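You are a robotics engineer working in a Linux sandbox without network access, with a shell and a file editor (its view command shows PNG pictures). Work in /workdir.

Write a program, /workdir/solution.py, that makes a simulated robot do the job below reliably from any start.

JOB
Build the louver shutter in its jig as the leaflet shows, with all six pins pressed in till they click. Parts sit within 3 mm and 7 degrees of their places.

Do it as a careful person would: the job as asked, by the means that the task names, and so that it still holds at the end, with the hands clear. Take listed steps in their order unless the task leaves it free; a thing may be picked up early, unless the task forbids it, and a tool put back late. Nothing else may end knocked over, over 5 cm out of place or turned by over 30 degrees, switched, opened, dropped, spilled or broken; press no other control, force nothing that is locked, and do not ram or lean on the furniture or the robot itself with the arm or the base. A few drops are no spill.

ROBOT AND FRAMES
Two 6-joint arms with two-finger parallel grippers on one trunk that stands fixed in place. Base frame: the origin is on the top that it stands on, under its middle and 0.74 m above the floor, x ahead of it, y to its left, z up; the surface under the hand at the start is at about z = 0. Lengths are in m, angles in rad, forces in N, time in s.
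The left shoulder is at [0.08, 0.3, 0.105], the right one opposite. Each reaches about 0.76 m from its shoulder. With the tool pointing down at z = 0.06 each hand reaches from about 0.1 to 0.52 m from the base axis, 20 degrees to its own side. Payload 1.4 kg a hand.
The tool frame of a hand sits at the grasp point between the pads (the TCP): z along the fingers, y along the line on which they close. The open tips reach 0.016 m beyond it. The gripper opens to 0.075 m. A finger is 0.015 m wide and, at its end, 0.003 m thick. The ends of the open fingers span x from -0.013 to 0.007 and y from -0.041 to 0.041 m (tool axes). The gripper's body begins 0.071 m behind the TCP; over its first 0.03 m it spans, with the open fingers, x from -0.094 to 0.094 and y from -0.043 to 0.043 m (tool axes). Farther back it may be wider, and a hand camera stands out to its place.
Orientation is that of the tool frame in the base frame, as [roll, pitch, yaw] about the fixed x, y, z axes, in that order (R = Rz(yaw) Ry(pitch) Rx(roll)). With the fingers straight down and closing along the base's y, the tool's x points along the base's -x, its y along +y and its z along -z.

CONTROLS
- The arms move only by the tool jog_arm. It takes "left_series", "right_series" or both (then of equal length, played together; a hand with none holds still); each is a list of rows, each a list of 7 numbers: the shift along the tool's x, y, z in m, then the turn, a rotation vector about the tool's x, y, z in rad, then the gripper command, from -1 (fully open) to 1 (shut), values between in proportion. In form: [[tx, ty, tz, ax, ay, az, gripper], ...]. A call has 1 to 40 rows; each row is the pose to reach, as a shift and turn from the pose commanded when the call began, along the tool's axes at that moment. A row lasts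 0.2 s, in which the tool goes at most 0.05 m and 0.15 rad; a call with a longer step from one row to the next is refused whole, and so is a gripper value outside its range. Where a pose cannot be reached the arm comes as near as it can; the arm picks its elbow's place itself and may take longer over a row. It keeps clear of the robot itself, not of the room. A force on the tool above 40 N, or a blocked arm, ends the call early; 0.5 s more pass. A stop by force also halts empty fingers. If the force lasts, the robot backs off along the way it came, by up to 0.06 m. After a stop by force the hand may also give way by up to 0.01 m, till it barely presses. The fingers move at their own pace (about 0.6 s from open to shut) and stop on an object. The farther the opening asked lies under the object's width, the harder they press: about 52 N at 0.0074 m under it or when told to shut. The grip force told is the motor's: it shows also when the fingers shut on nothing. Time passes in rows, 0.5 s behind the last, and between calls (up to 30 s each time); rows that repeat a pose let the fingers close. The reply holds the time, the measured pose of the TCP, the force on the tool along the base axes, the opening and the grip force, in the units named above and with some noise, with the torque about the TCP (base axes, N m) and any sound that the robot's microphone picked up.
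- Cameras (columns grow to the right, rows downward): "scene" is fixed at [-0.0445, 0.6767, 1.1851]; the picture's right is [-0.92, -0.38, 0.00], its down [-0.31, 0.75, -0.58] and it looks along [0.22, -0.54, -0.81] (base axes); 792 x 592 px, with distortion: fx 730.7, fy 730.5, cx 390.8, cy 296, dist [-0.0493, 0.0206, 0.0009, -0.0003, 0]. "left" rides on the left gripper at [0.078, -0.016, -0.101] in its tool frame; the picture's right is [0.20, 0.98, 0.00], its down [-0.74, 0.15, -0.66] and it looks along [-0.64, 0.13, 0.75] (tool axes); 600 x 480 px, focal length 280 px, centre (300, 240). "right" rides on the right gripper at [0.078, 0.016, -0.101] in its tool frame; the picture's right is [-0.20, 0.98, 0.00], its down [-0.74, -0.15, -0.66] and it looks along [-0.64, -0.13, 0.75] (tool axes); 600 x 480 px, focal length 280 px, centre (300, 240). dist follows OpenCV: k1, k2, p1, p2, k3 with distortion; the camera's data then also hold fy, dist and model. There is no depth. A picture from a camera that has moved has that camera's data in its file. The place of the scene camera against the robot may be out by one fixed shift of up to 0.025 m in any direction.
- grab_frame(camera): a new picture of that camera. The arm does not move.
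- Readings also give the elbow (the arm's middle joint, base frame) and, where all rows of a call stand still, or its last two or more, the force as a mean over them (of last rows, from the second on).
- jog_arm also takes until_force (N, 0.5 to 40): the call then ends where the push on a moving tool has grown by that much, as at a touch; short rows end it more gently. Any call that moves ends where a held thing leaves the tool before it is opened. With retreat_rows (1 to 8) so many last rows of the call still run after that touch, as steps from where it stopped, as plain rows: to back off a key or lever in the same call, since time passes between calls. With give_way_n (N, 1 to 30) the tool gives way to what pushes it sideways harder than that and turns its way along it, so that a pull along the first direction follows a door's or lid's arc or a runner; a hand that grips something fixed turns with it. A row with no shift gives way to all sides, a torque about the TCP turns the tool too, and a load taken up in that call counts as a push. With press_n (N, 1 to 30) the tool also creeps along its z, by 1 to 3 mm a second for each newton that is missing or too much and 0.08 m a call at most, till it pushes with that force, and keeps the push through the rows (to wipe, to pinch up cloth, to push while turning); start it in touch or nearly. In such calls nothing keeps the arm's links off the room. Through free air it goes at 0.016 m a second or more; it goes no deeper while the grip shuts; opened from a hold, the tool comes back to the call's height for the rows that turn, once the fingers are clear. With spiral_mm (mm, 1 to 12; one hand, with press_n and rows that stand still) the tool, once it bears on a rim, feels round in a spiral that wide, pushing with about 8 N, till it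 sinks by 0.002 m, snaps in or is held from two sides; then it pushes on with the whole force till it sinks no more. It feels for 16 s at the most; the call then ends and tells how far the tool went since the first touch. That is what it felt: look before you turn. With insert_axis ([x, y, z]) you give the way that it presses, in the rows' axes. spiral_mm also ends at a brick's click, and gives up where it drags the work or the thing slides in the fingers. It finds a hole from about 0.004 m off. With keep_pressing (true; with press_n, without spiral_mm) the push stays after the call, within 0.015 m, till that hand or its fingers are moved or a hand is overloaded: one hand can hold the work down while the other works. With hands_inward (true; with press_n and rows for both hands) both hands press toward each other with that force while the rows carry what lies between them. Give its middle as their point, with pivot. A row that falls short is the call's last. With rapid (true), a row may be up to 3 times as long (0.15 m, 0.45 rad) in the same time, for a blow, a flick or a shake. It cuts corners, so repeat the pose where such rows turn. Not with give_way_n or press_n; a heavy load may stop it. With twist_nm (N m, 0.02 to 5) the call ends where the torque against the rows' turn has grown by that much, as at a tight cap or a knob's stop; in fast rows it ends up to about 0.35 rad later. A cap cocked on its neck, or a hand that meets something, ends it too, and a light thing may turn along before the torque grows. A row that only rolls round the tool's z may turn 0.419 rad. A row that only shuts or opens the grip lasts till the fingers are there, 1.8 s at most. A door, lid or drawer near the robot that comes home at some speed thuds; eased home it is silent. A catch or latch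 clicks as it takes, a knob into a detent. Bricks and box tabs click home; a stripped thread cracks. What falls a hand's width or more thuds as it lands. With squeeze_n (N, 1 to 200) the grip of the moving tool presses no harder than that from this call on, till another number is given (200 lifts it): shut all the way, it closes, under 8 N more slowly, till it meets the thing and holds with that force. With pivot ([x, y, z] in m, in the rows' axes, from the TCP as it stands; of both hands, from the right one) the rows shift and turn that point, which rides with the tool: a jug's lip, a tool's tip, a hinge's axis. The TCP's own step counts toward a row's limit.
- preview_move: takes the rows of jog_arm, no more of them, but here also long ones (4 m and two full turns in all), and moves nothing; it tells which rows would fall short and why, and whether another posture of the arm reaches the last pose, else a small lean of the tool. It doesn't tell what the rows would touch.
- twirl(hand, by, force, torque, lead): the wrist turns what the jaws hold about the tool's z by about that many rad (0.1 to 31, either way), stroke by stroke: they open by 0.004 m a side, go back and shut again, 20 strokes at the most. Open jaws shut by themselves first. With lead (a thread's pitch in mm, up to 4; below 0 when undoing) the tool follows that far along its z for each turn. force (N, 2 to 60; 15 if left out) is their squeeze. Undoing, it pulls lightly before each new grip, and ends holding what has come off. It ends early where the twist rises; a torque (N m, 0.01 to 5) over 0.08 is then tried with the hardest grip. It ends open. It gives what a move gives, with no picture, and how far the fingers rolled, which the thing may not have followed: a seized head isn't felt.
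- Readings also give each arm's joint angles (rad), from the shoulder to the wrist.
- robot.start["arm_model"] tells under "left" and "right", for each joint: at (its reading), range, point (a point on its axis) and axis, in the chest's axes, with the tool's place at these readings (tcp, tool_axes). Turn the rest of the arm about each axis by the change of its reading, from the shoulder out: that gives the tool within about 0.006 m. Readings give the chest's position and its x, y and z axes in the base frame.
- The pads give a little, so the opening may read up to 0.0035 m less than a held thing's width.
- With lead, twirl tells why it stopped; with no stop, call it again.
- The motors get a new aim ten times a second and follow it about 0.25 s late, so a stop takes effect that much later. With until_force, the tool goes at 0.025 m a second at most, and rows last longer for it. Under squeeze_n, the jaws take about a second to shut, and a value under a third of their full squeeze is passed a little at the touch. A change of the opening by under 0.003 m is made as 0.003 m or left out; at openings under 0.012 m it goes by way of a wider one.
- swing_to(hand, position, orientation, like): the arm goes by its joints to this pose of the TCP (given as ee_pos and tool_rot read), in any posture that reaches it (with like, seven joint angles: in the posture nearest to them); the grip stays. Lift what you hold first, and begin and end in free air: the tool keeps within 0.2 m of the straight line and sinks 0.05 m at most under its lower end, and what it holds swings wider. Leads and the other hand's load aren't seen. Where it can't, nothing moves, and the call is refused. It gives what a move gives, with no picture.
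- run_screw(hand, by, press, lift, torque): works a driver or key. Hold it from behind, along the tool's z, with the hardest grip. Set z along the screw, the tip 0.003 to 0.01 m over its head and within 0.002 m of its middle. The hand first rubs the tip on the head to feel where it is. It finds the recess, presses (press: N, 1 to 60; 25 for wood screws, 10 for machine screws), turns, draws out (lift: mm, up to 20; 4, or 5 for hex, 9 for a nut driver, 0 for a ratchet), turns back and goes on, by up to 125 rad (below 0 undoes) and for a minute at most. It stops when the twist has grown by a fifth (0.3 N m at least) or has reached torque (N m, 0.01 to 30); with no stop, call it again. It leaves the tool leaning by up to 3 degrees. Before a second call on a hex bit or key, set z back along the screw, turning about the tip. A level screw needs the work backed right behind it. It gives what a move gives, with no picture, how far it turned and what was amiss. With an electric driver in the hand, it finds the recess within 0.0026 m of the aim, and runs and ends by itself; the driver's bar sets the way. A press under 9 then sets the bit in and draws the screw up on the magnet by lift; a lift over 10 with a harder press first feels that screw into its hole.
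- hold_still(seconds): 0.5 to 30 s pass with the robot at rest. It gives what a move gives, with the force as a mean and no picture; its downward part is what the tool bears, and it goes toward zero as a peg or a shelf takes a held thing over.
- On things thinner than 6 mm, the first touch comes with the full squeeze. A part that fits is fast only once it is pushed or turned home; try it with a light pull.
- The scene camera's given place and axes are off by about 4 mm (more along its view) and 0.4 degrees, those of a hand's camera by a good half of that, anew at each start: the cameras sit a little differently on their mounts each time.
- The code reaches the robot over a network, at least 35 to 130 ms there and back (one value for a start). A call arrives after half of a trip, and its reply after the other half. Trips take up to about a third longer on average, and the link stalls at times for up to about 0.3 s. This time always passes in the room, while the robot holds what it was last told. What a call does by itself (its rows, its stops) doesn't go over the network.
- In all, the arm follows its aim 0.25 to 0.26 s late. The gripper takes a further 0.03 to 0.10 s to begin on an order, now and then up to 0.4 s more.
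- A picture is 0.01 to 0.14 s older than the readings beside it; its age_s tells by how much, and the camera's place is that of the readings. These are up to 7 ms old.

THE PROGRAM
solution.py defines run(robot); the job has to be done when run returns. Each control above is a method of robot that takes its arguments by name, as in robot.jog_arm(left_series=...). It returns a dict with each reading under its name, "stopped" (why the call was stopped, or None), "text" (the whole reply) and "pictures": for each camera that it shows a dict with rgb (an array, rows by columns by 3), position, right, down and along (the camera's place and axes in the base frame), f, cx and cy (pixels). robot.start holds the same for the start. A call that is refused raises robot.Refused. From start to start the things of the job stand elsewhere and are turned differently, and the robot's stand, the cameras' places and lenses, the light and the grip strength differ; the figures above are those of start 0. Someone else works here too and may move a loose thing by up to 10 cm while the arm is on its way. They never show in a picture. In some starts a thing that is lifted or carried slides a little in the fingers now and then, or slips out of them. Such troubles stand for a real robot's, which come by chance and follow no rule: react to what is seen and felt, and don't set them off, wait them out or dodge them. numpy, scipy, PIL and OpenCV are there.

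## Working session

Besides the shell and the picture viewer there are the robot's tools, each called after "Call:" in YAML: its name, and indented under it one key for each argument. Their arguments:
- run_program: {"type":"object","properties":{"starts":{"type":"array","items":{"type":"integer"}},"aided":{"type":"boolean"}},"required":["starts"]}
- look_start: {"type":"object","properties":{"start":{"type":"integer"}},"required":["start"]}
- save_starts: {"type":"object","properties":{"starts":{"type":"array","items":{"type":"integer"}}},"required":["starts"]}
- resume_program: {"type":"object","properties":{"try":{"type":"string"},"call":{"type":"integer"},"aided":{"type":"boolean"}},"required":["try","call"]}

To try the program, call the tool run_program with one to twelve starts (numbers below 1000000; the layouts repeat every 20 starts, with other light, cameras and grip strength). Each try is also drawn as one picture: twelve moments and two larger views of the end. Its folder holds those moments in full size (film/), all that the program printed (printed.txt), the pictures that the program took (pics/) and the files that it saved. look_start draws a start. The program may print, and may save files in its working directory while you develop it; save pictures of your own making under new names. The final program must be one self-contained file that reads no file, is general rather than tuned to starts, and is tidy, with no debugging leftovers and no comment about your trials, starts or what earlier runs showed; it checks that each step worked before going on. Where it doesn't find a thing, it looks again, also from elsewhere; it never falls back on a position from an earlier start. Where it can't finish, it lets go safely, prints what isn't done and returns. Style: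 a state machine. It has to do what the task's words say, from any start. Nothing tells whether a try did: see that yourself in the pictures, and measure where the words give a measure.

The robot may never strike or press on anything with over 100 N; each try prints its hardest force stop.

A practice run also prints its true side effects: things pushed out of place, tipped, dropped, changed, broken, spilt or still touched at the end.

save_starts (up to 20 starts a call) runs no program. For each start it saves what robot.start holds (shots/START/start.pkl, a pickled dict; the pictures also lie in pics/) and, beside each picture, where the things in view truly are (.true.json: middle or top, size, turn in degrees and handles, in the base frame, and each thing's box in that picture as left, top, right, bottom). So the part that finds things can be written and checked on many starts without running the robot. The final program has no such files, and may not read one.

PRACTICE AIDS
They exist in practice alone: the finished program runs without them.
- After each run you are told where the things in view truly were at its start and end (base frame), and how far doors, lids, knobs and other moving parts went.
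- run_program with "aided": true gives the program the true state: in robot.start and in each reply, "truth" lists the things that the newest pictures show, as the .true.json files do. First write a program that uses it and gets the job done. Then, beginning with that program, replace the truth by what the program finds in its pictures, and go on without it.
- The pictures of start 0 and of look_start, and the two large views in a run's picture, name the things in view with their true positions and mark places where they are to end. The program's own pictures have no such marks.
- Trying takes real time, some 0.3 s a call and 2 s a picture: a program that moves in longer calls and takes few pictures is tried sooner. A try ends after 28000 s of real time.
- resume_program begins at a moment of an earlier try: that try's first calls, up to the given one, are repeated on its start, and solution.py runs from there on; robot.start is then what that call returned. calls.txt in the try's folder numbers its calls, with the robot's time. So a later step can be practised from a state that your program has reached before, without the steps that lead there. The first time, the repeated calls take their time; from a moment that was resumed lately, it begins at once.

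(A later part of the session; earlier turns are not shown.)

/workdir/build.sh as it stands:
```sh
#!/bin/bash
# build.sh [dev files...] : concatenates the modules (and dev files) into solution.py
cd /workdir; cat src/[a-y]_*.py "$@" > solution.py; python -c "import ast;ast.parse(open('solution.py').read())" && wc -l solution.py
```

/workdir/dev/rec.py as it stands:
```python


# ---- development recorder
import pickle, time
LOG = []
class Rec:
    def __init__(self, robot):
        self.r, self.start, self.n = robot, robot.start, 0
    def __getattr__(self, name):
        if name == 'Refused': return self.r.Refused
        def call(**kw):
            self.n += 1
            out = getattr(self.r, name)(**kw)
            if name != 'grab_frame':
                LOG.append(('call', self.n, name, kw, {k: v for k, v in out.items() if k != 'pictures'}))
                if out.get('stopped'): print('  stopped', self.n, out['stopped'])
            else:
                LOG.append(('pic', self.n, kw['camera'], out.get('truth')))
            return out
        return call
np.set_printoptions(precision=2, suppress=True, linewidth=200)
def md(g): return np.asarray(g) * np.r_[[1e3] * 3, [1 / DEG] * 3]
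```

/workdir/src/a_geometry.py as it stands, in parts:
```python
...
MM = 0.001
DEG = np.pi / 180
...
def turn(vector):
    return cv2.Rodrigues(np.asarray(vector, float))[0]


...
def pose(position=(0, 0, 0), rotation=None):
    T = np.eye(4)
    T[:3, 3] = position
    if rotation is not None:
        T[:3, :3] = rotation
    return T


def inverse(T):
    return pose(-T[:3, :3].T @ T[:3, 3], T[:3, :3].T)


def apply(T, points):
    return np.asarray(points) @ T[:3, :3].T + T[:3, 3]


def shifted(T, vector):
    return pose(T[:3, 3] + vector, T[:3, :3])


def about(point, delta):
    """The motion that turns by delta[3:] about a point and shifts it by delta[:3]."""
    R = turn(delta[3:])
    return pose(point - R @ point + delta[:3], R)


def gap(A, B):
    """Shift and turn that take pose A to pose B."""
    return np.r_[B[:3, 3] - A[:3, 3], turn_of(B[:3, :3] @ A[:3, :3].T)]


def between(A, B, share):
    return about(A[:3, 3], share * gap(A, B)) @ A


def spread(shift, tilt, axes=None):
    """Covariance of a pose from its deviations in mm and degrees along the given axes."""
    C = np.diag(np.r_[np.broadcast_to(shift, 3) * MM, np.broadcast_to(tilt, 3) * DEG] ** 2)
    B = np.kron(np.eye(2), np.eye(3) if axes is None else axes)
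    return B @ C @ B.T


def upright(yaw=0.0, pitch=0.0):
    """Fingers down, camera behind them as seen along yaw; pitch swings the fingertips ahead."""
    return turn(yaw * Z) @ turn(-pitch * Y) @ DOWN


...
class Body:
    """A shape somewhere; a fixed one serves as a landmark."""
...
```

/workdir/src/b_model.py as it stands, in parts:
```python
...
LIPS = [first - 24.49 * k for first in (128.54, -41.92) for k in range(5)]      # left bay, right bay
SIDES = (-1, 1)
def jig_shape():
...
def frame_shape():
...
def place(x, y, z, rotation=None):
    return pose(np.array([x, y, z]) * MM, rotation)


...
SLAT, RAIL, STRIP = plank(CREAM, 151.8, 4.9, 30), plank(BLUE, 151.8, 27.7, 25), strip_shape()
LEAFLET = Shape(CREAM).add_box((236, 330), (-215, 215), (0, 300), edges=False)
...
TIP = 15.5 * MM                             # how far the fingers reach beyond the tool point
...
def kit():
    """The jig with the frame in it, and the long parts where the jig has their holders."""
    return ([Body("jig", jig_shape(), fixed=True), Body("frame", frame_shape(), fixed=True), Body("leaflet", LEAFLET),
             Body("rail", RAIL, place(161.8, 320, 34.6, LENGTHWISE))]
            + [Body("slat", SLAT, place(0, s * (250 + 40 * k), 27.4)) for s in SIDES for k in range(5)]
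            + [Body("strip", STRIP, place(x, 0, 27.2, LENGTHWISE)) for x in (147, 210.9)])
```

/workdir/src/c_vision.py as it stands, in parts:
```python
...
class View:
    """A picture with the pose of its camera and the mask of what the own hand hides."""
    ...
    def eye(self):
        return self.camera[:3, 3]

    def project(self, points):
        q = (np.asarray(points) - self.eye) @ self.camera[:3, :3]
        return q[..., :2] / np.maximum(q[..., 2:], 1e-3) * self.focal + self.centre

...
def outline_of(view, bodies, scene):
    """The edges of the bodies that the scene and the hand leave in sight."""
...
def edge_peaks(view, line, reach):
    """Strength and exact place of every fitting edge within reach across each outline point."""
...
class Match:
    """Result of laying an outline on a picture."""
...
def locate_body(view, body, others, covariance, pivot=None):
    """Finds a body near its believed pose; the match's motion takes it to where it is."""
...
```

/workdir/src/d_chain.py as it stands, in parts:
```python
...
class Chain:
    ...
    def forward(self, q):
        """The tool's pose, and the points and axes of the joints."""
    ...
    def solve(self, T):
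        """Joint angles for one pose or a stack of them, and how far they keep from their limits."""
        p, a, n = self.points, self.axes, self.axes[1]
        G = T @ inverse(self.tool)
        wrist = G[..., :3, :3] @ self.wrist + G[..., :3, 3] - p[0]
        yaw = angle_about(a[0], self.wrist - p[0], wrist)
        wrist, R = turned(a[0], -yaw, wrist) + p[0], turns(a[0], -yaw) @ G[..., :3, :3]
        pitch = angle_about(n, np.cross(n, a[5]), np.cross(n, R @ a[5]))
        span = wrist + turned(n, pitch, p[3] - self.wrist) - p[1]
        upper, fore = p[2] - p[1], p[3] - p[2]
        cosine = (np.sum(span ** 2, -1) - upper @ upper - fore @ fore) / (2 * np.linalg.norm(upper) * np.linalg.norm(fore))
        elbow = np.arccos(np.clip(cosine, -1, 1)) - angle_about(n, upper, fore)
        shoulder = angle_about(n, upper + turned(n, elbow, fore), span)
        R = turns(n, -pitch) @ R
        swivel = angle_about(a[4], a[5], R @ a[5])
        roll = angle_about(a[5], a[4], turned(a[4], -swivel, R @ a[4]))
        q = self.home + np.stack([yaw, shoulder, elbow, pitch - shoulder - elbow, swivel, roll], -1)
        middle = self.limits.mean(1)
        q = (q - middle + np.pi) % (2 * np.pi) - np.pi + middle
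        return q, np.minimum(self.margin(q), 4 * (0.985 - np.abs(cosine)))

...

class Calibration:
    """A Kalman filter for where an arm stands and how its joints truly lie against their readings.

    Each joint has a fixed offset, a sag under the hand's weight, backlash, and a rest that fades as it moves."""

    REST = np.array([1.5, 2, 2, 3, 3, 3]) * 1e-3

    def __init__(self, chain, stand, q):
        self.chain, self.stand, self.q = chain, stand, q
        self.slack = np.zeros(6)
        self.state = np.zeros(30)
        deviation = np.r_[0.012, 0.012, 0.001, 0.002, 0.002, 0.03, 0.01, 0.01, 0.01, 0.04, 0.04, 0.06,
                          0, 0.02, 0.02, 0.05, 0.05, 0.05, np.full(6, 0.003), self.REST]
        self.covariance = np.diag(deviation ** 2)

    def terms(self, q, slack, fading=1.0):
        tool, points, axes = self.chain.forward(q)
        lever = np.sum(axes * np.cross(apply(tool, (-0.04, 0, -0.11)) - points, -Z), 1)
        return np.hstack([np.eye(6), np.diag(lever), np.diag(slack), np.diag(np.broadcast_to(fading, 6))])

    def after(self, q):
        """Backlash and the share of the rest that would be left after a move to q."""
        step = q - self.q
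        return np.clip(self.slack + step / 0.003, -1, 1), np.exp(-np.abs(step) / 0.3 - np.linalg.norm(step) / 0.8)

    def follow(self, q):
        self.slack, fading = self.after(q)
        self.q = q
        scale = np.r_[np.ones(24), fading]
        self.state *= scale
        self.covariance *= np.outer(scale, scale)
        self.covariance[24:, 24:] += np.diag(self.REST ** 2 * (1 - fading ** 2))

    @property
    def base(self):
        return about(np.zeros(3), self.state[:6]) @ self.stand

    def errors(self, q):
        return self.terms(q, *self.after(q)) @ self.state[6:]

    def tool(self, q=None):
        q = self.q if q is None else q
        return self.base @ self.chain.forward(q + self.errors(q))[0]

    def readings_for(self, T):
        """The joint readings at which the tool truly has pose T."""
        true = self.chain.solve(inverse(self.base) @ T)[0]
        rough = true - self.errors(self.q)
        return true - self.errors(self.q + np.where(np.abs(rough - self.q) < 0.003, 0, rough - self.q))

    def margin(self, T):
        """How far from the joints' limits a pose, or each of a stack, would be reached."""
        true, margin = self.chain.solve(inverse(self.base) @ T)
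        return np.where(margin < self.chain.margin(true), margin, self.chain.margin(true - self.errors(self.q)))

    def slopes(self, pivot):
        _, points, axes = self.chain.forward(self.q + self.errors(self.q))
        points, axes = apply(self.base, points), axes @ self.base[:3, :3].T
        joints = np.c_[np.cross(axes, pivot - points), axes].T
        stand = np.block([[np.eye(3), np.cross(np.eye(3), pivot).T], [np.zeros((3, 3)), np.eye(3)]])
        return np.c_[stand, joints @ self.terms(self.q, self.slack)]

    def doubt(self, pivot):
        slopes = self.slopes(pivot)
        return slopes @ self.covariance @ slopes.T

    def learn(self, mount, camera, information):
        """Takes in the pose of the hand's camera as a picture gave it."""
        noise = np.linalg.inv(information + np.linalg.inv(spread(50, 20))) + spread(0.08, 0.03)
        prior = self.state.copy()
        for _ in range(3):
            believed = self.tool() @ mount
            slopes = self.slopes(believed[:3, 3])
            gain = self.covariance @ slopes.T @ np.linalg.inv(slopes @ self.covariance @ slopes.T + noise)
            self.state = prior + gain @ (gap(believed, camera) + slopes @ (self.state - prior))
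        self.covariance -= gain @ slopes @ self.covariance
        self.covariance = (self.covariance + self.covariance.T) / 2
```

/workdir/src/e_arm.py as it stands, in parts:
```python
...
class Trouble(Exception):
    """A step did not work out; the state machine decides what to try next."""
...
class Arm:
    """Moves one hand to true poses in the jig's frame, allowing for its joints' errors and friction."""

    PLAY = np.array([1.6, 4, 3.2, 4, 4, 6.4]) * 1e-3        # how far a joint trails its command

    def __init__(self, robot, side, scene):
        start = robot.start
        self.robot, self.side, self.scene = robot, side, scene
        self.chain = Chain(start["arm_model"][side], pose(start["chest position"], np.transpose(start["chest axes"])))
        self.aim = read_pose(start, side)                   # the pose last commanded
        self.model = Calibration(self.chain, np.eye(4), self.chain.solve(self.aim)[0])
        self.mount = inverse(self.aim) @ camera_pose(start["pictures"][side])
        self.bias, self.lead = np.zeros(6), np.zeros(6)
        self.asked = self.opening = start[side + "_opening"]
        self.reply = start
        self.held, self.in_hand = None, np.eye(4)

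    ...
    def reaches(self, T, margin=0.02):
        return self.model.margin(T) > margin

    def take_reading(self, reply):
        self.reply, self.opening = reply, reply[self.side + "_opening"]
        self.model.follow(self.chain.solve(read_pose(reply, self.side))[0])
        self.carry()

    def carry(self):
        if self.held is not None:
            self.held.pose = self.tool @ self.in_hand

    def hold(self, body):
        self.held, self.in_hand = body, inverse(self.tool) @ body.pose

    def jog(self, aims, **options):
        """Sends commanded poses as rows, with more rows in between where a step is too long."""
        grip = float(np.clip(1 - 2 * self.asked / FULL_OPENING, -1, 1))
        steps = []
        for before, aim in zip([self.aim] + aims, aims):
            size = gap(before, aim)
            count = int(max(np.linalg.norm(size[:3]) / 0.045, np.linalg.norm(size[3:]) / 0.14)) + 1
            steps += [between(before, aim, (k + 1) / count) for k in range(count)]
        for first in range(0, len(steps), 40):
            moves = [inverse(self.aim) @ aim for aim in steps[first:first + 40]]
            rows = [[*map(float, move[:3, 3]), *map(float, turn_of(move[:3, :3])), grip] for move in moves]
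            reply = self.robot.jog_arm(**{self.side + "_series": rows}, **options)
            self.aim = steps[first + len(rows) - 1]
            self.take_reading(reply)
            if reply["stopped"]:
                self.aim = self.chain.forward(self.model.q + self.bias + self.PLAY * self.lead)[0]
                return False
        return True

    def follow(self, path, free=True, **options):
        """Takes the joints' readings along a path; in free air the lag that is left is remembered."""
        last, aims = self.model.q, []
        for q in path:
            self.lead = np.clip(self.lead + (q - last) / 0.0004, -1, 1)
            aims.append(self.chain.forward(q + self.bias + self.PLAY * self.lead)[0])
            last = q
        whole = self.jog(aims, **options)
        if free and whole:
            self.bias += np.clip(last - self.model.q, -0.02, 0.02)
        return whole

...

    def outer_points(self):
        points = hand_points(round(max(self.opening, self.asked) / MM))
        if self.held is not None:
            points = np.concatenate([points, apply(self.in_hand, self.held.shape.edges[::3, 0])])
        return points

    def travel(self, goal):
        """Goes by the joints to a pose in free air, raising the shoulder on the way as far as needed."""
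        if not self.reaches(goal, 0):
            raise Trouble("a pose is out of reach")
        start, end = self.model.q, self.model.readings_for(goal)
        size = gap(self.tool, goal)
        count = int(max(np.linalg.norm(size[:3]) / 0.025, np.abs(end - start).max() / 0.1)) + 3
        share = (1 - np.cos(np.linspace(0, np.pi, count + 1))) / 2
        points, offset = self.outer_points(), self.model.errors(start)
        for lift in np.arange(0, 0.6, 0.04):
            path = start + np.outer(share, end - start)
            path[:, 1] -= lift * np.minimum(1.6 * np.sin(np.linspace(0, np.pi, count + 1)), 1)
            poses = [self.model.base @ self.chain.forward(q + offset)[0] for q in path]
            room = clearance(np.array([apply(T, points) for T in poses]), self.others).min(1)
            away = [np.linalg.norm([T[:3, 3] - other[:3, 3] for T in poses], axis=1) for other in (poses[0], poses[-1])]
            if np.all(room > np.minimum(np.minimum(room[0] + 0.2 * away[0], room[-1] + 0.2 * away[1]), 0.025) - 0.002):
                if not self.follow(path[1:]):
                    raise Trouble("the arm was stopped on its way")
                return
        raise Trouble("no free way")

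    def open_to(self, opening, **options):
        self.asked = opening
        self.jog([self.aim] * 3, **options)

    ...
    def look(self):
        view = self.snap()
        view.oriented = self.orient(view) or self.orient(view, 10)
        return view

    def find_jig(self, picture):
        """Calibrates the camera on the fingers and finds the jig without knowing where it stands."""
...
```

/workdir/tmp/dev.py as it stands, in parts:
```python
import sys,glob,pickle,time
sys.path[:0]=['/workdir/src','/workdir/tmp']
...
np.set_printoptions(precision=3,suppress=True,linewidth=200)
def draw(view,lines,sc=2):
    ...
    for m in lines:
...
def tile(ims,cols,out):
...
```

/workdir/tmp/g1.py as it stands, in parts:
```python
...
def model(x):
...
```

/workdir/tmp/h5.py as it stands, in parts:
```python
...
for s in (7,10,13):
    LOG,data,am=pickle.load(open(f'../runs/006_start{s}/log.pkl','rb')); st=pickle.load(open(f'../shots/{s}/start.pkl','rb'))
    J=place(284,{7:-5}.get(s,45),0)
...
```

```bash
cd /workdir; python - <<'E'
p='src/d_chain.py'; s=open(p).read()
s=s[:s.index('class Calibration')]+'''class Calibration:
    """A Kalman filter for where an arm stands and how its tool truly lies against its readings.

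    The state holds six values each for: the stand, the tool on its flange, the joints' offsets,
    their sag under the hand's weight, and their slack, which is new after every move."""

    SLACK = np.array([2.3, 0.6, 0.6, 0.8, 0.8, 0.8]) * 1e-3

    def __init__(self, chain, stand, q):
        self.chain, self.stand, self.q = chain, stand, q
        self.state = np.zeros(30)
        deviation = np.r_[0.015, 0.015, 0.005, 0.009, 0.009, 0.05, np.repeat([0.0006, 0.002, 0.005, 0.05, 0.02, 0.06], 3), self.SLACK]
        self.covariance = np.diag(deviation ** 2)

    def follow(self, q, strained=False):
        self.q = q
        self.state[24:] = self.covariance[24:] = self.covariance[:, 24:] = 0
        self.covariance[24:, 24:] = np.diag((self.SLACK + 0.008 * strained) ** 2)

    @property
    def base(self):
        return about(np.zeros(3), self.state[:6]) @ self.stand

    @property
    def flange(self):
        return about(np.zeros(3), self.state[6:12])

    def levers(self, q):
        tool, points, axes = self.chain.forward(q)
        return np.sum(axes * np.cross(apply(tool, (-0.04, 0, -0.11)) - points, -Z), 1)

    def errors(self, q):
        return self.state[12:18] + self.state[18:24] * self.levers(q)

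    def tool_at(self, q):
        return self.base @ self.chain.forward(q + self.errors(q))[0] @ self.flange

    def tool(self):
        return self.tool_at(self.q + self.state[24:])

    def readings_for(self, T):
        """The joint readings at which the tool truly has pose T."""
        true = self.chain.solve(inverse(self.base) @ T @ inverse(self.flange))[0]
        return true - self.errors(true - self.state[12:18])

    def margin(self, T):
        """How far from the joints' limits a pose, or each of a stack, would be reached."""
        true, stretch = self.chain.solve(inverse(self.base) @ T @ inverse(self.flange))
        return np.minimum(stretch, self.chain.margin(true - self.errors(self.q)))

    def slopes(self, pivot):
        tool, points, axes = self.chain.forward(self.q + self.errors(self.q))
        tool, points, axes = self.base @ tool, apply(self.base, points), axes @ self.base[:3, :3].T

        def turning(points, axes):
            return np.c_[np.cross(axes, pivot - points), axes].T

        def free(T):
            return np.c_[np.r_[T[:3, :3], np.zeros((3, 3))], turning(T[:3, 3], T[:3, :3].T)]

        joints = turning(points, axes)
        return np.c_[free(np.eye(4)), free(tool), joints, joints * self.levers(self.q), joints]

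    def doubt(self, pivot):
        slopes = self.slopes(pivot)
        return slopes @ self.covariance @ slopes.T

    def learn(self, mount, camera, information):
        """Takes in the pose of the hand's camera as a picture gave it."""
        noise = np.linalg.inv(information + np.linalg.inv(spread(50, 20))) + spread(0.12, 0.035)
        prior = self.state.copy()
        for _ in range(3):
            believed = self.tool() @ mount
            slopes = self.slopes(believed[:3, 3])
            gain = self.covariance @ slopes.T @ np.linalg.inv(slopes @ self.covariance @ slopes.T + noise)
            self.state = prior + gain @ (gap(believed, camera) + slopes @ (self.state - prior))
        self.covariance -= gain @ slopes @ self.covariance
        self.covariance = (self.covariance + self.covariance.T) / 2
'''
s=s.replace('''"""Joint angles for one pose or a stack of them, and how far they keep from their limits."""''','''"""Joint angles for one pose or a stack of them, and how far the arm is from being stretched out."""''')
s=s.replace("return q, np.minimum(self.margin(q), 4 * (0.985 - np.abs(cosine)))","return q, 4 * (0.985 - np.abs(cosine))")
open(p,'w').write(s)

p='src/e_arm.py'; s=open(p).read()
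s=s.replace("    PLAY = np.array([1.6, 4, 3.2, 4, 4, 6.4]) * 1e-3        # how far a joint trails its command\n",
"    STICTION = np.array([4, 7, 7, 14, 13, 11]) * 1e-3       # how far a command may lead a joint that stands still\n    SIGNS = np.array(list(product(SIDES, repeat=6)))\n")
s=s.replace("        self.bias, self.lead = np.zeros(6), np.zeros(6)\n","        self.bias = np.zeros(6)\n")
s=s.replace('''    def take_reading(self, reply):''','''    def take_reading(self, reply, strained=False):''').replace("self.side))[0])\n        self.carry()","self.side))[0], strained)\n        self.carry()")
s=s.replace("def jog(self, aims, **options):","def jog(self, aims, strained=False, **options):").replace("            self.take_reading(reply)\n","            self.take_reading(reply, strained)\n")
s=s.replace("self.model.q + self.bias + self.PLAY * self.lead)[0]\n                return False","self.model.q + self.bias)[0]\n                return False")
a=s.index("    def follow(self, path"); b=s.index("    def outer_points")
s=s[:a]+'''    def follow(self, path, tremor=(), **options):
        """Takes the joints along a path. A tremor, which hardly moves the tool, frees them from their friction."""
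        path = np.array(path) + self.bias
        if len(tremor):
            tool, points, axes = self.chain.forward(path[-1])
            patterns = self.SIGNS * self.STICTION
            quietest = np.linalg.norm(patterns @ np.cross(axes, tool[:3, 3] - points), axis=1).argmin()
            path += np.outer(tremor * (-1) ** np.arange(len(path)), patterns[quietest])
        return self.jog([self.chain.forward(q)[0] for q in path], **options)

    def line(self, goals, step):
        path, before = [], self.tool
        for goal in goals:
            size = gap(before, goal)
            count = int(max(np.linalg.norm(size[:3]), 0.1 * np.linalg.norm(size[3:])) / step) + 1
            poses = [between(before, goal, (k + 1) / count) for k in range(count)]
            if not np.all(self.reaches(np.array(poses), -0.02)):
                raise Trouble("a straight move is out of reach")
            path += [self.model.readings_for(T) for T in poses]
            before = goal
        return path

    def slide(self, *goals, step=0.01, **options):
        """Moves briskly in straight lines through the goals."""
        return self.follow(self.line(goals, step), **options)

    def creep(self, *goals, step=0.002, tremor=2.0, **options):
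        """Moves slowly and exactly through the goals, with a tremor that dies away at the last."""
        path = self.line(goals, step)
        return self.follow(path + path[-1:] * 11, np.r_[np.full(len(path), tremor), np.linspace(tremor, 0, 12)[1:]], **options)

    def settle(self, goal, tolerance=0.7 * MM, step=0.004):
        """Creeps to a pose in free air until the readings say that it is reached."""
        for _ in range(3):
            if not self.creep(goal, step=step, tremor=2.4):
                raise Trouble("the arm was stopped")
            miss = gap(self.tool, goal)
            size = np.linalg.norm(miss[:3]) + 0.04 * np.linalg.norm(miss[3:])
            self.bias += np.clip((0.15 if size < 1.5 * MM else 0.7) * (self.model.readings_for(goal) - self.model.q), -0.02, 0.02)
            if size < tolerance:
                return

'''+s[b:]
s=s.replace("points, offset = self.outer_points(), self.model.errors(start)","points = self.outer_points()").replace("poses = [self.model.base @ self.chain.forward(q + offset)[0] for q in path]","poses = [self.model.tool_at(q) for q in path]")
open(p,'w').write(s)
E
cat > src/f_skills.py <<'E'


# ---------------------------------------------------------------- handling the long parts

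def grip_on(shape, along, depth, pitch=0.0, flip=False):
    """The tool in a part's frame when its fingertips reach depth mm below the part's top."""
    R = upright(np.pi * flip, pitch)
    return pose(np.array([along * MM, 0, shape.boxes[0, 1, 2] - depth * MM]) - TIP * R[:, 2], R)


def backed(T, distance):
    return shifted(T, -distance * T[:3, 2])


def refine(arm, view, body, covariance, pivot=None, least=0.6):
    """Moves a body to where the view shows it; tells whether it was found."""
    match = locate_body(view, body, [other for other in arm.scene if other is not body], covariance, pivot)
    found = match.count >= 15 and match.share >= least
    if found:
        body.pose = match.motion @ body.pose
        if body is arm.held:
            arm.hold(body)
    return found


def check_held(arm, view, loose=1.0):
    """Measures how the held part lies in the fingers."""
    tool = arm.tool
    covariance = spread((2 * loose, 0.4, 2 * loose), (0.5, 2 * loose, 0.5), tool[:3, :3])
    return refine(arm, view, arm.held, covariance, tool[:3, 3])
E
cat >> dev/rec.py <<'E'
VIEWS = []
def keep(arm, view, tag):
    VIEWS.append(dict(tag=tag, n=arm.robot.n, h=arm.side, rgb=view.rgb.astype(np.uint8), camera=view.camera.copy(), hidden=view.hidden, tool=arm.tool, scene=[(b.kind, b.pose.copy(), b.fixed) for b in arm.scene]))
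def truth(arm, kind, near):
    T = [e for e in LOG if e[0] == 'pic'][-1][3] or []
    T = [t for t in T if kind in t['name']]
    return T
def force(a): return np.array(a.reply[a.side + '_wrist_force'])
def dump(): pickle.dump((LOG, VIEWS), open('log.pkl', 'wb'))
E
cat > dev/t_rail.py <<'E'

def run(robot):
    robot = Rec(robot); scene = kit(); arms = {h: Arm(robot, h, scene) for h in ('left', 'right')}
    try:
        for h, a in arms.items(): a.find_jig(robot.start['pictures'][h])
        a = arms['left']; rail = scene[3]
        G = max((grip_on(RAIL, -15 * (-1) ** f, 13, 0, f) for f in (0, 1)), key=lambda G: a.model.margin(backed(rail.pose @ G, 0.03)))
        flip = G[0, 0] > 0
        a.asked = 0.05
        a.travel(backed(rail.pose @ G, 0.05)); a.look()
        a.settle(backed(rail.pose @ G, 0.022)); v = a.look(); keep(a, v, 'hover')
        print('found', refine(a, v, rail, spread((2, 2, 0.3), (0.2, 0.2, 1.5))), md(gap(np.eye(4), rail.pose)))
        a.creep(rail.pose @ G, step=0.004); print('at', md(gap(a.tool, rail.pose @ G)))
        a.open_to(0); print(a.opening, a.reply['left_grasp_force']); a.hold(rail)
        a.slide(shifted(a.tool, 0.04 * Z)); v = a.look(); old = a.in_hand; print('held', check_held(a, v), md(gap(old, a.in_hand))); keep(a, v, 'held')
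        seat = place(0, 0, 27.6, turn(np.pi * flip * Z))
        def goal(dz): return shifted(seat, dz * MM * Z) @ inverse(a.in_hand)
        a.travel(goal(55)); v = a.look(); old = a.in_hand; print('held', check_held(a, v, 0.5), md(gap(old, a.in_hand))); keep(a, v, 'held2')
        for k in range(2):
            a.settle(goal(29)); v = a.look(); old = a.in_hand; print('held', check_held(a, v, 0.2), md(gap(old, a.in_hand)), 'off', md(gap(seat, rail.pose))); keep(a, v, 'over')
        for dz in (24, 21, 18, 10, 2, -2):
            a.creep(goal(dz), step=0.001, strained=True); r = md(gap(seat, rail.pose)); v = a.look(); old = a.in_hand
            print(dz, 'read', r, 'F', force(a), 'seen', md(gap(seat, rail.pose)), check_held(a, v, 0.4), md(gap(old, a.in_hand))); keep(a, v, 'down')
            if r[2] > dz + 6: break
        a.open_to(0.045); a.held = None; a.slide(shifted(a.tool, 0.05 * Z)); v = a.look()
        print('end', refine(a, v, rail, spread(2, 1)), md(gap(seat, rail.pose)), truth(a, 'rail', None)); keep(a, v, 'end')
    finally:
        dump()
E
./build.sh dev/rec.py dev/t_rail.py; cd tmp; python fake.py 2 | tail -3
```

```text
975 solution.py
2 read [0. 0. 2. 0. 0. 0.] F [-0.5 -0.6  0. ] seen [0. 0. 2. 0. 0. 0.] False [0. 0. 0. 0. 0. 0.]
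-2 read [ 0.  0. -2.  0.  0.  0.] F [-0.5 -0.6  0. ] seen [ 0.  0. -2.  0.  0.  0.] False [0. 0. 0. 0. 0. 0.]
end False [ 0.  0. -2.  0.  0.  0.] []
```

Call:
run_program:
  starts: [10,0]
  aided: true

```text
start 10: the program ran to its end; ended at 74 s after 34 calls; force stops 0; side effects: none; picture: runs/009_start10/film.png
truly, at the start (base frame, m): louver slat middle [0.284, 0.295, 0.028], turned -90.0 degrees; louver slat middle [0.284, 0.335, 0.028], turned -90.0 degrees; louver slat middle [0.284, 0.375, 0.028], turned -90.0 degrees; louver slat middle [0.284, 0.415, 0.028], turned -90.0 degrees; louver slat middle [0.284, 0.455, 0.028], turned -90.0 degrees; louver slat middle [0.284, -0.205, 0.028], turned -90.0 degrees; louver slat middle [0.284, -0.245, 0.028], turned -90.0 degrees; louver slat middle [0.284, -0.285, 0.028], turned -90.0 degrees; louver slat middle [0.284, -0.325, 0.028], turned -90.0 degrees; louver slat middle [0.284, -0.365, 0.028], turned -90.0 degrees; middle rail middle [0.446, 0.365, 0.035], turned 0.0 degrees; cover strip middle [0.431, 0.045, 0.028], turned -90.0 degrees; cover strip middle [0.495, 0.045, 0.028], turned -90.0 degrees; strip pin middle [0.395, -0.369, 0.02], turned -166.0 degrees; strip pin middle [0.285, -0.411, 0.007], turned 111.0 degrees; strip pin middle [0.389, -0.227, 0.02], turned -137.0 degrees
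truly, at the end (base frame, m): louver slat middle [0.284, 0.295, 0.028], turned -90.0 degrees; louver slat middle [0.284, 0.335, 0.028], turned -90.0 degrees; louver slat middle [0.284, 0.375, 0.028], turned -90.0 degrees; louver slat middle [0.284, 0.415, 0.028], turned -90.0 degrees; louver slat middle [0.284, 0.455, 0.028], turned -90.0 degrees; louver slat middle [0.284, -0.205, 0.028], turned -90.0 degrees; louver slat middle [0.284, -0.245, 0.028], turned -90.0 degrees; louver slat middle [0.284, -0.285, 0.028], turned -90.0 degrees; louver slat middle [0.284, -0.325, 0.028], turned -90.0 degrees; louver slat middle [0.284, -0.365, 0.028], turned -90.0 degrees; middle rail middle [0.284, 0.045, 0.028], turned -90.0 degrees; cover strip middle [0.431, 0.045, 0.028], turned -90.0 degrees; cover strip middle [0.495, 0.045, 0.028], turned -90.0 degrees; strip pin middle [0.393, -0.368, 0.02], turned 161.0 degrees; strip pin middle [0.285, -0.411, 0.007], turned 111.0 degrees; strip pin middle [0.54, -0.203, 0.007], turned 49.0 degrees
found True [162.1  319.77  34.68  -0.1    0.13  90.25]
at [-0.25 -0.04 -0.04 -0.06 -0.01 -0.09]
0.027 57.2
held True [ 0.85 -0.61 -0.83  0.09  0.82  0.04]
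held True [-0.1   0.1  -0.08  0.01 -0.37 -0.01]
held True [ 0.49  0.04 -0.01 -0.05 -0.08 -0.06] off [-0.09  0.16 27.99  0.11 -0.12 -0.09]
held True [-0.46  0.06 -0.15  0.01 -0.06 -0.07] off [ 1.15 -0.5  29.27  0.14 -0.2  -0.02]
24 read [ 0.54 -0.64 24.78  0.02 -0.09  0.23] F [ 0.7 -1.   1. ] seen [ 0.54 -0.71 24.65  0.05 -0.14  0.22] True [ 0.55 -0.05 -0.05 -0.02 -0.09  0.04]
21 read [ 0.01  0.06 22.03 -0.02  0.12  0.21] F [ 0.4  0.9 -0.3] seen [ 0.04 -0.05 21.65  0.    0.13  0.2 ] True [ 0.07  0.06  0.15 -0.01  0.19 -0.07]
18 read [ 0.18  0.04 19.38 -0.07  0.14  0.27] F [-1.7  3.3 -1.7] seen [-0.06 -0.08 19.4  -0.    0.17  0.24] True [ 0.03 -0.02 -0.17 -0.02 -0.18  0.02]
10 read [ 0.43  0.46  9.85 -0.1   0.13  0.38] F [-0.4 -0.8 -1.9] seen [-0.04 -0.24  9.64 -0.06  0.19  0.24] True [ 0.08 -0.03 -0.06 -0.01 -0.06  0.02]
2 read [-0.2  -0.32  3.39 -0.09  0.07  0.25] F [-2.5  2.9 -2. ] seen [-0.13 -0.42  3.52 -0.    0.11  0.16] True [-0.11 -0.01 -0.16  0.01 -0.28  0.02]
-2 read [-1.05 -0.39  1.15 -0.19  0.15  0.19] F [-2.1  2.9  2.8] seen [-0.65 -0.41  1.43 -0.22  0.22  0.16] True [-0.17  0.07  0.5   0.01  0.45 -0.07]
end True [ 0.05  0.18 -0.92 -0.11  0.39  0.11] [{'name': 'middle rail', 'centre': [0.284, 0.045, 0.028], 'size': [0.028, 0.152, 0.026], 'yaw': -90.0, 'tilt': 0, 'foot_top_z': [0.015, 0.041]}]

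start 0: the program ran to its end; ended at 71 s after 33 calls; force stops 0; side effects: none; picture: runs/009_start0/film.png
truly, at the start (base frame, m): louver slat middle [0.284, 0.195, 0.028], turned -90.0 degrees; louver slat middle [0.284, 0.235, 0.028], turned -90.0 degrees; louver slat middle [0.284, 0.275, 0.028], turned -90.0 degrees; louver slat middle [0.284, 0.315, 0.028], turned -90.0 degrees; louver slat middle [0.284, 0.355, 0.028], turned -90.0 degrees; louver slat middle [0.284, -0.305, 0.028], turned -90.0 degrees; louver slat middle [0.284, -0.345, 0.028], turned -90.0 degrees; louver slat middle [0.284, -0.385, 0.028], turned -90.0 degrees; louver slat middle [0.284, -0.425, 0.028], turned -90.0 degrees; louver slat middle [0.284, -0.465, 0.028], turned -90.0 degrees; middle rail middle [0.446, 0.265, 0.035], turned 0.0 degrees; cover strip middle [0.431, -0.055, 0.028], turned -90.0 degrees; cover strip middle [0.495, -0.055, 0.028], turned -90.0 degrees; strip pin middle [0.298, -0.28, 0.02], turned -4.0 degrees; strip pin middle [0.368, -0.274, 0.02], turned 157.0 degrees; strip pin middle [0.228, -0.536, 0.007], turned -112.0 degrees
truly, at the end (base frame, m): louver slat middle [0.284, 0.195, 0.028], turned -90.0 degrees; louver slat middle [0.284, 0.235, 0.028], turned -90.0 degrees; louver slat middle [0.284, 0.275, 0.028], turned -90.0 degrees; louver slat middle [0.284, 0.315, 0.028], turned -90.0 degrees; louver slat middle [0.284, 0.355, 0.028], turned -90.0 degrees; louver slat middle [0.284, -0.305, 0.028], turned -90.0 degrees; louver slat middle [0.284, -0.345, 0.028], turned -90.0 degrees; louver slat middle [0.284, -0.385, 0.028], turned -90.0 degrees; louver slat middle [0.284, -0.425, 0.028], turned -90.0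 degrees; louver slat middle [0.284, -0.465, 0.028], turned -90.0 degrees; middle rail middle [0.285, -0.055, 0.028], turned -90.0 degrees; cover strip middle [0.431, -0.055, 0.028], turned -90.0 degrees; cover strip middle [0.495, -0.055, 0.028], turned -90.0 degrees; strip pin middle [0.299, -0.278, 0.02], turned 76.0 degrees; strip pin middle [0.368, -0.273, 0.02], turned 76.0 degrees; strip pin middle [0.228, -0.536, 0.007], turned -112.0 degrees
found True [162.28 319.84  34.68  -0.11   0.16  90.34]
at [-0.54 -0.04 -0.25 -0.13  0.11  0.02]
0.0271 52.4
held True [ 0.74 -0.93 -0.45  0.11  1.02 -0.36]
held True [ 0.22  0.02 -0.19  0.03 -1.22  0.2 ]
held True [ 0.14 -0.12 -0.17 -0.08  0.07  0.02] off [ 0.07 -0.47 29.88  0.17 -0.05 -0.13]
held True [ 0.08 -0.02 -0.13 -0.07  0.06  0.02] off [ 0.49 -0.88 30.47 -0.03 -0.1  -0.05]
24 read [ 0.05 -0.3  24.06 -0.05  0.02  0.13] F [ 1.3 -2.5  1.1] seen [-0.34 -0.49 23.93 -0.01  0.04  0.04] True [ 0.24  0.    0.24 -0.01  0.57 -0.07]
21 read [ 0.15 -0.79 20.95 -0.14  0.19  0.18] F [-2.   3.4 -1.5] seen [-0.26 -0.9  21.06 -0.16  0.13  0.1 ] True [ 0.07  0.01 -0.05 -0.02  0.07 -0.03]
18 read [ 0.12 -0.26 18.21 -0.18  0.14  0.26] F [ 2.2 -4.  -0.1] seen [-0.72 -0.54 17.93 -0.13  0.13  0.11] True [ 0.02  0.01  0.02 -0.02  0.04 -0.02]
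10 read [-0.4  -0.66 11.49 -0.22  0.06  0.09] F [-1.9  1.7 -1.8] seen [-0.43 -0.59 11.61 -0.16  0.12  0.13] True [-0.41 -0.27 -1.15 -0.02 -1.37  0.31]
2 read [ 1.33 -0.46  3.   -0.28 -0.26  0.13] F [ 2.7 -3.7  3.7] seen [ 0.1  -0.74  3.01 -0.21 -0.32 -0.05] True [-0.02 -0.14 -0.17  0.02 -0.12  0.11]
-2 read [ 0.5  -0.77  1.95 -0.2  -0.1   0.03] F [-2.8  4.1  2.6] seen [ 0.06 -0.88  2.88 -0.32 -0.18 -0.08] True [ 0.46  0.25  1.16  0.01  1.25 -0.31]
end True [ 0.2  -0.05 -0.68  0.08  0.86  0.19] [{'name': 'middle rail', 'centre': [0.285, -0.055, 0.028], 'size': [0.028, 0.152, 0.026], 'yaw': -90.0, 'tilt': 0, 'foot_top_z': [0.015, 0.041]}]
```

```bash
cd /workdir/tmp; cat >> dev.py <<'E'
SHAPES=dict(jig=jig_shape(),frame=frame_shape(),leaflet=LEAFLET,rail=RAIL,slat=SLAT,strip=STRIP)
def load(run):
    d=sorted(glob.glob(f'/workdir/runs/{run}*/log.pkl'))[-1]; return pickle.load(open(d,'rb'))
def mkview(e):
    v=View(dict(rgb=e['rgb'],f=279.8,cx=300.,cy=240.),e['camera'].copy(),e['hidden'])
    return v,[Body(k,SHAPES.get(k,globals().get('PIN')),p,f) for k,p,f in e['scene']]
def overlay(e,sc=1.5,kinds=None):
    v,S=mkview(e); B=[b for b in S if b.shape is not None and len(b.shape.edges) and (kinds is None or b.kind in kinds)]
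    line=outline_of(v,B,[b for b in S if b.shape is not None]); st,off=edge_peaks(v,line,1)
    im=draw(v,[Match(line=line,weight=st.max(1))],sc); cv2.putText(im,'%s %s'%(e['tag'],e['n']),(5,18),0,0.6,(0,255,255),2); return im
def md(g): return np.asarray(g) * np.r_[[1e3] * 3, [1 / DEG] * 3]
E
cat > v.py <<'E'
from dev import *
# v.py run cols scale idx... [k=kinds] [c=x0,y0,x1,y1]
LOG,V=load(sys.argv[1]); a=[x for x in sys.argv[4:] if '=' not in x]; o=dict(x.split('=') for x in sys.argv[4:] if '=' in x); sc=float(sys.argv[3])
if not a: print([(i,e['tag'],e['n']) for i,e in enumerate(V)]); sys.exit()
ims=[overlay(V[int(i)],sc,o['k'].split(',') if 'k' in o else None) if o.get('k')!='none' else draw(mkview(V[int(i)])[0],[],sc) for i in a]
if 'c' in o:
    x0,y0,x1,y1=(int(int(x)*sc) for x in o['c'].split(',')); ims=[im[y0:y1,x0:x1].copy() for im in ims]
    for im,i in zip(ims,a): cv2.putText(im,'%s %s'%(V[int(i)]['tag'],V[int(i)]['n']),(5,18),0,0.6,(0,255,255),2)
tile(ims,int(sys.argv[2]),'a.png')
E
python v.py 009_start0 2 1.8 1 4 8 11 c=60,120,540,480
```

```text
(no output)
```

View /workdir/tmp/a.png

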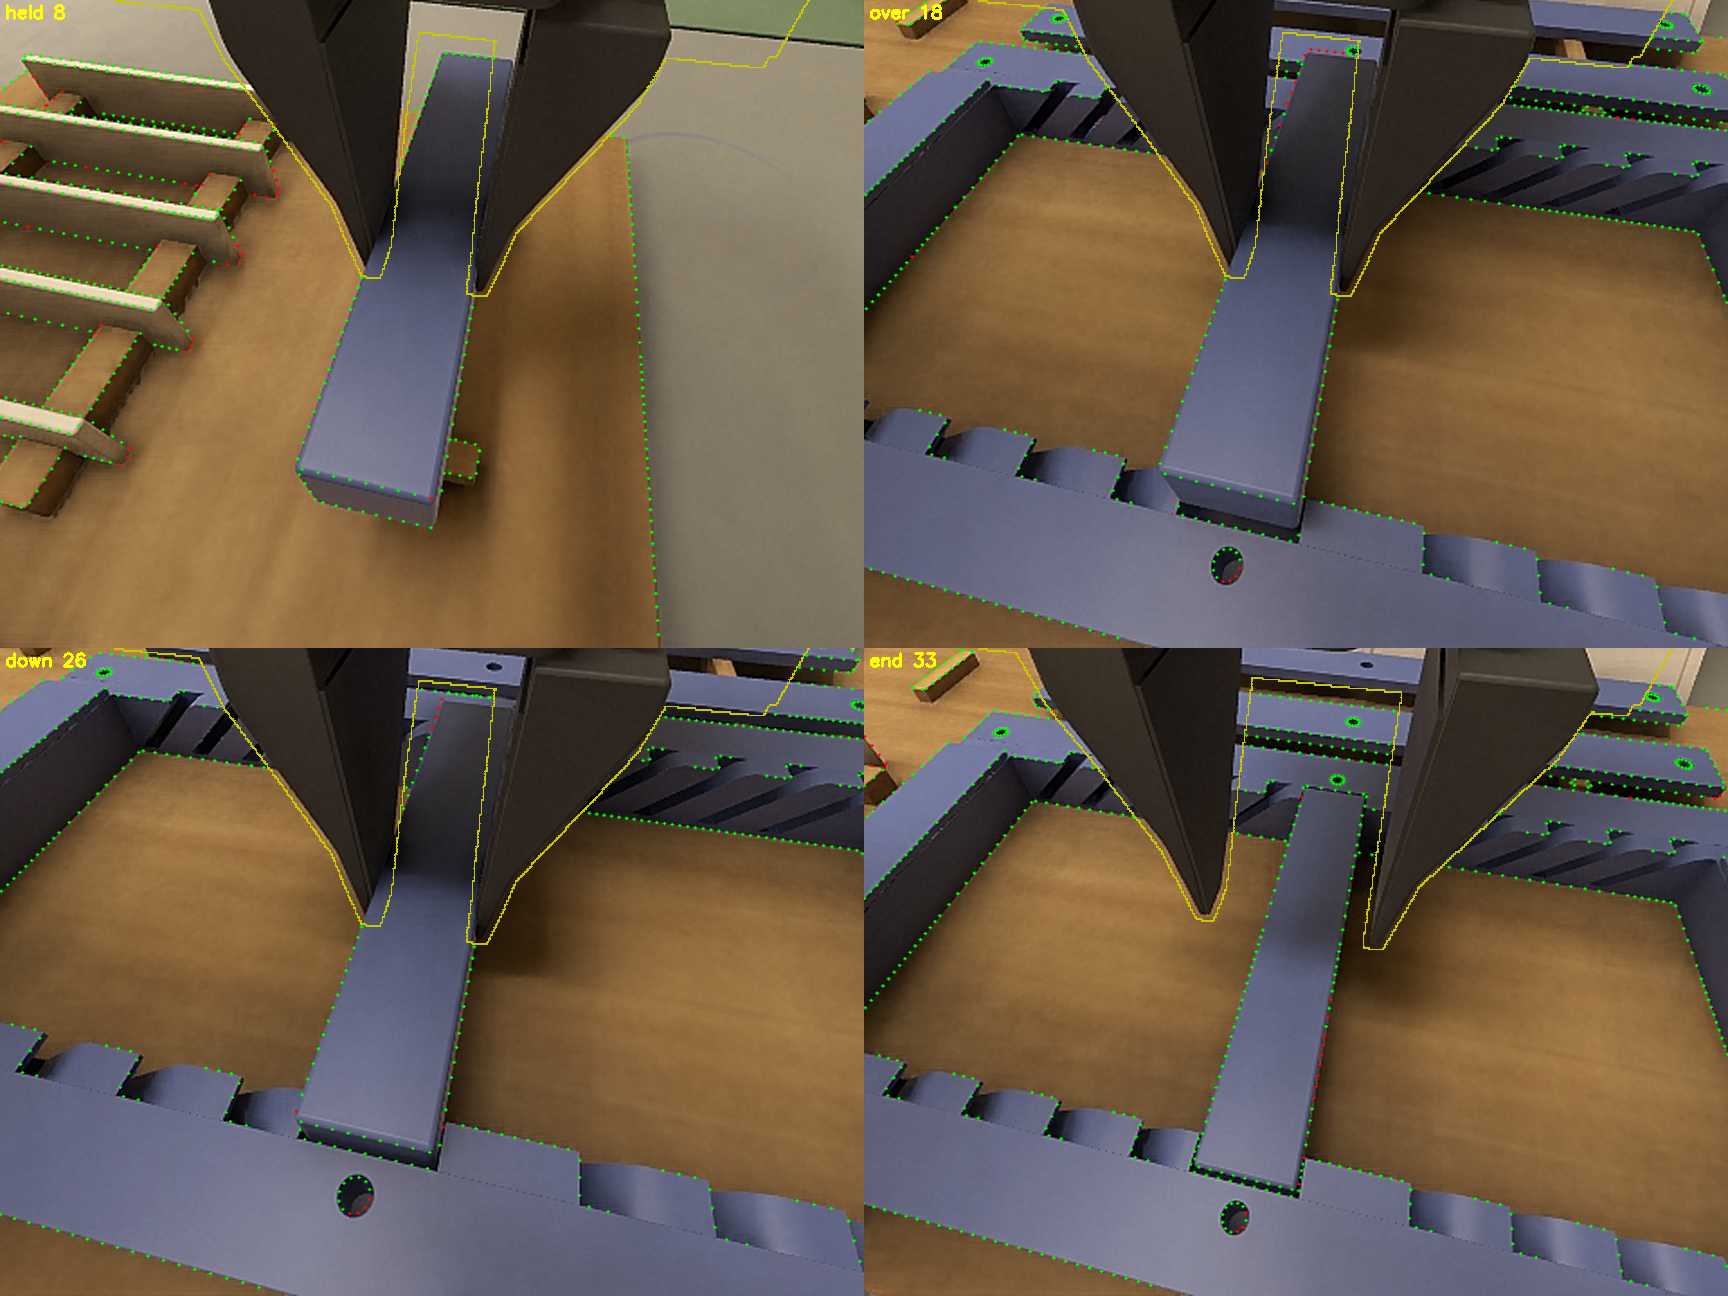

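```bash
cd /workdir/tmp; cat > g2.py <<'E'
from dev import *
import os
ys=np.arange(-125,-25,0.0625); zs=np.arange(46,8,-0.0625)
Yg,Zg=np.meshgrid(ys,zs); P=np.stack([np.full_like(Yg,67.9),Yg,Zg],-1)*MM
ims=[]
for s in (10,13):
    LOG,data,am=pickle.load(open(f'../runs/006_start{s}/log.pkl','rb'))
    d=[d for d in data if d['tag']=='slots'][-1]; f=sorted(glob.glob(f'../runs/006_start{s}/pics/*right.png'))[-1]; print(d['n'],f,d['share'])
    v=View(dict(rgb=cv2.imread(f)[:,:,::-1],f=279.8,cx=300.,cy=240.),d['cam']); px=v.project(P).astype(np.float32)
    im=cv2.remap(v.rgb[:,:,::-1],px[...,0],px[...,1],cv2.INTER_CUBIC); im=np.clip(255*(np.maximum(im,0)/130)**0.8,0,255).astype(np.uint8)
    for y in range(-120,-25,10): cv2.line(im,((y+125)*16,0),((y+125)*16,20),(0,255,0)); cv2.putText(im,str(y),((y+125)*16,32),0,0.5,(0,255,0))
    for z in range(10,46,5): cv2.line(im,(0,(46-z)*16),(20,(46-z)*16),(0,255,0)); cv2.putText(im,str(z),(22,(46-z)*16),0,0.5,(0,255,0))
    for L in LIPS[5:9]:
        for k in np.arange(0,28,2): cv2.circle(im,(int((L+k+125)*16),int((46-40.7+k)*16)),2,(0,0,255),-1); cv2.circle(im,(int((L+k-8.5+125)*16),int((46-40.7+k)*16)),2,(0,255,255),-1)
    ims.append(im)
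tile(ims,1,'b.png')
E
rm -f b.png; python g2.py
```

```text
288 ../runs/006_start10/pics/325_right.png 0.9520295202952029
289 ../runs/006_start13/pics/324_right.png 0.9526123936816525
```

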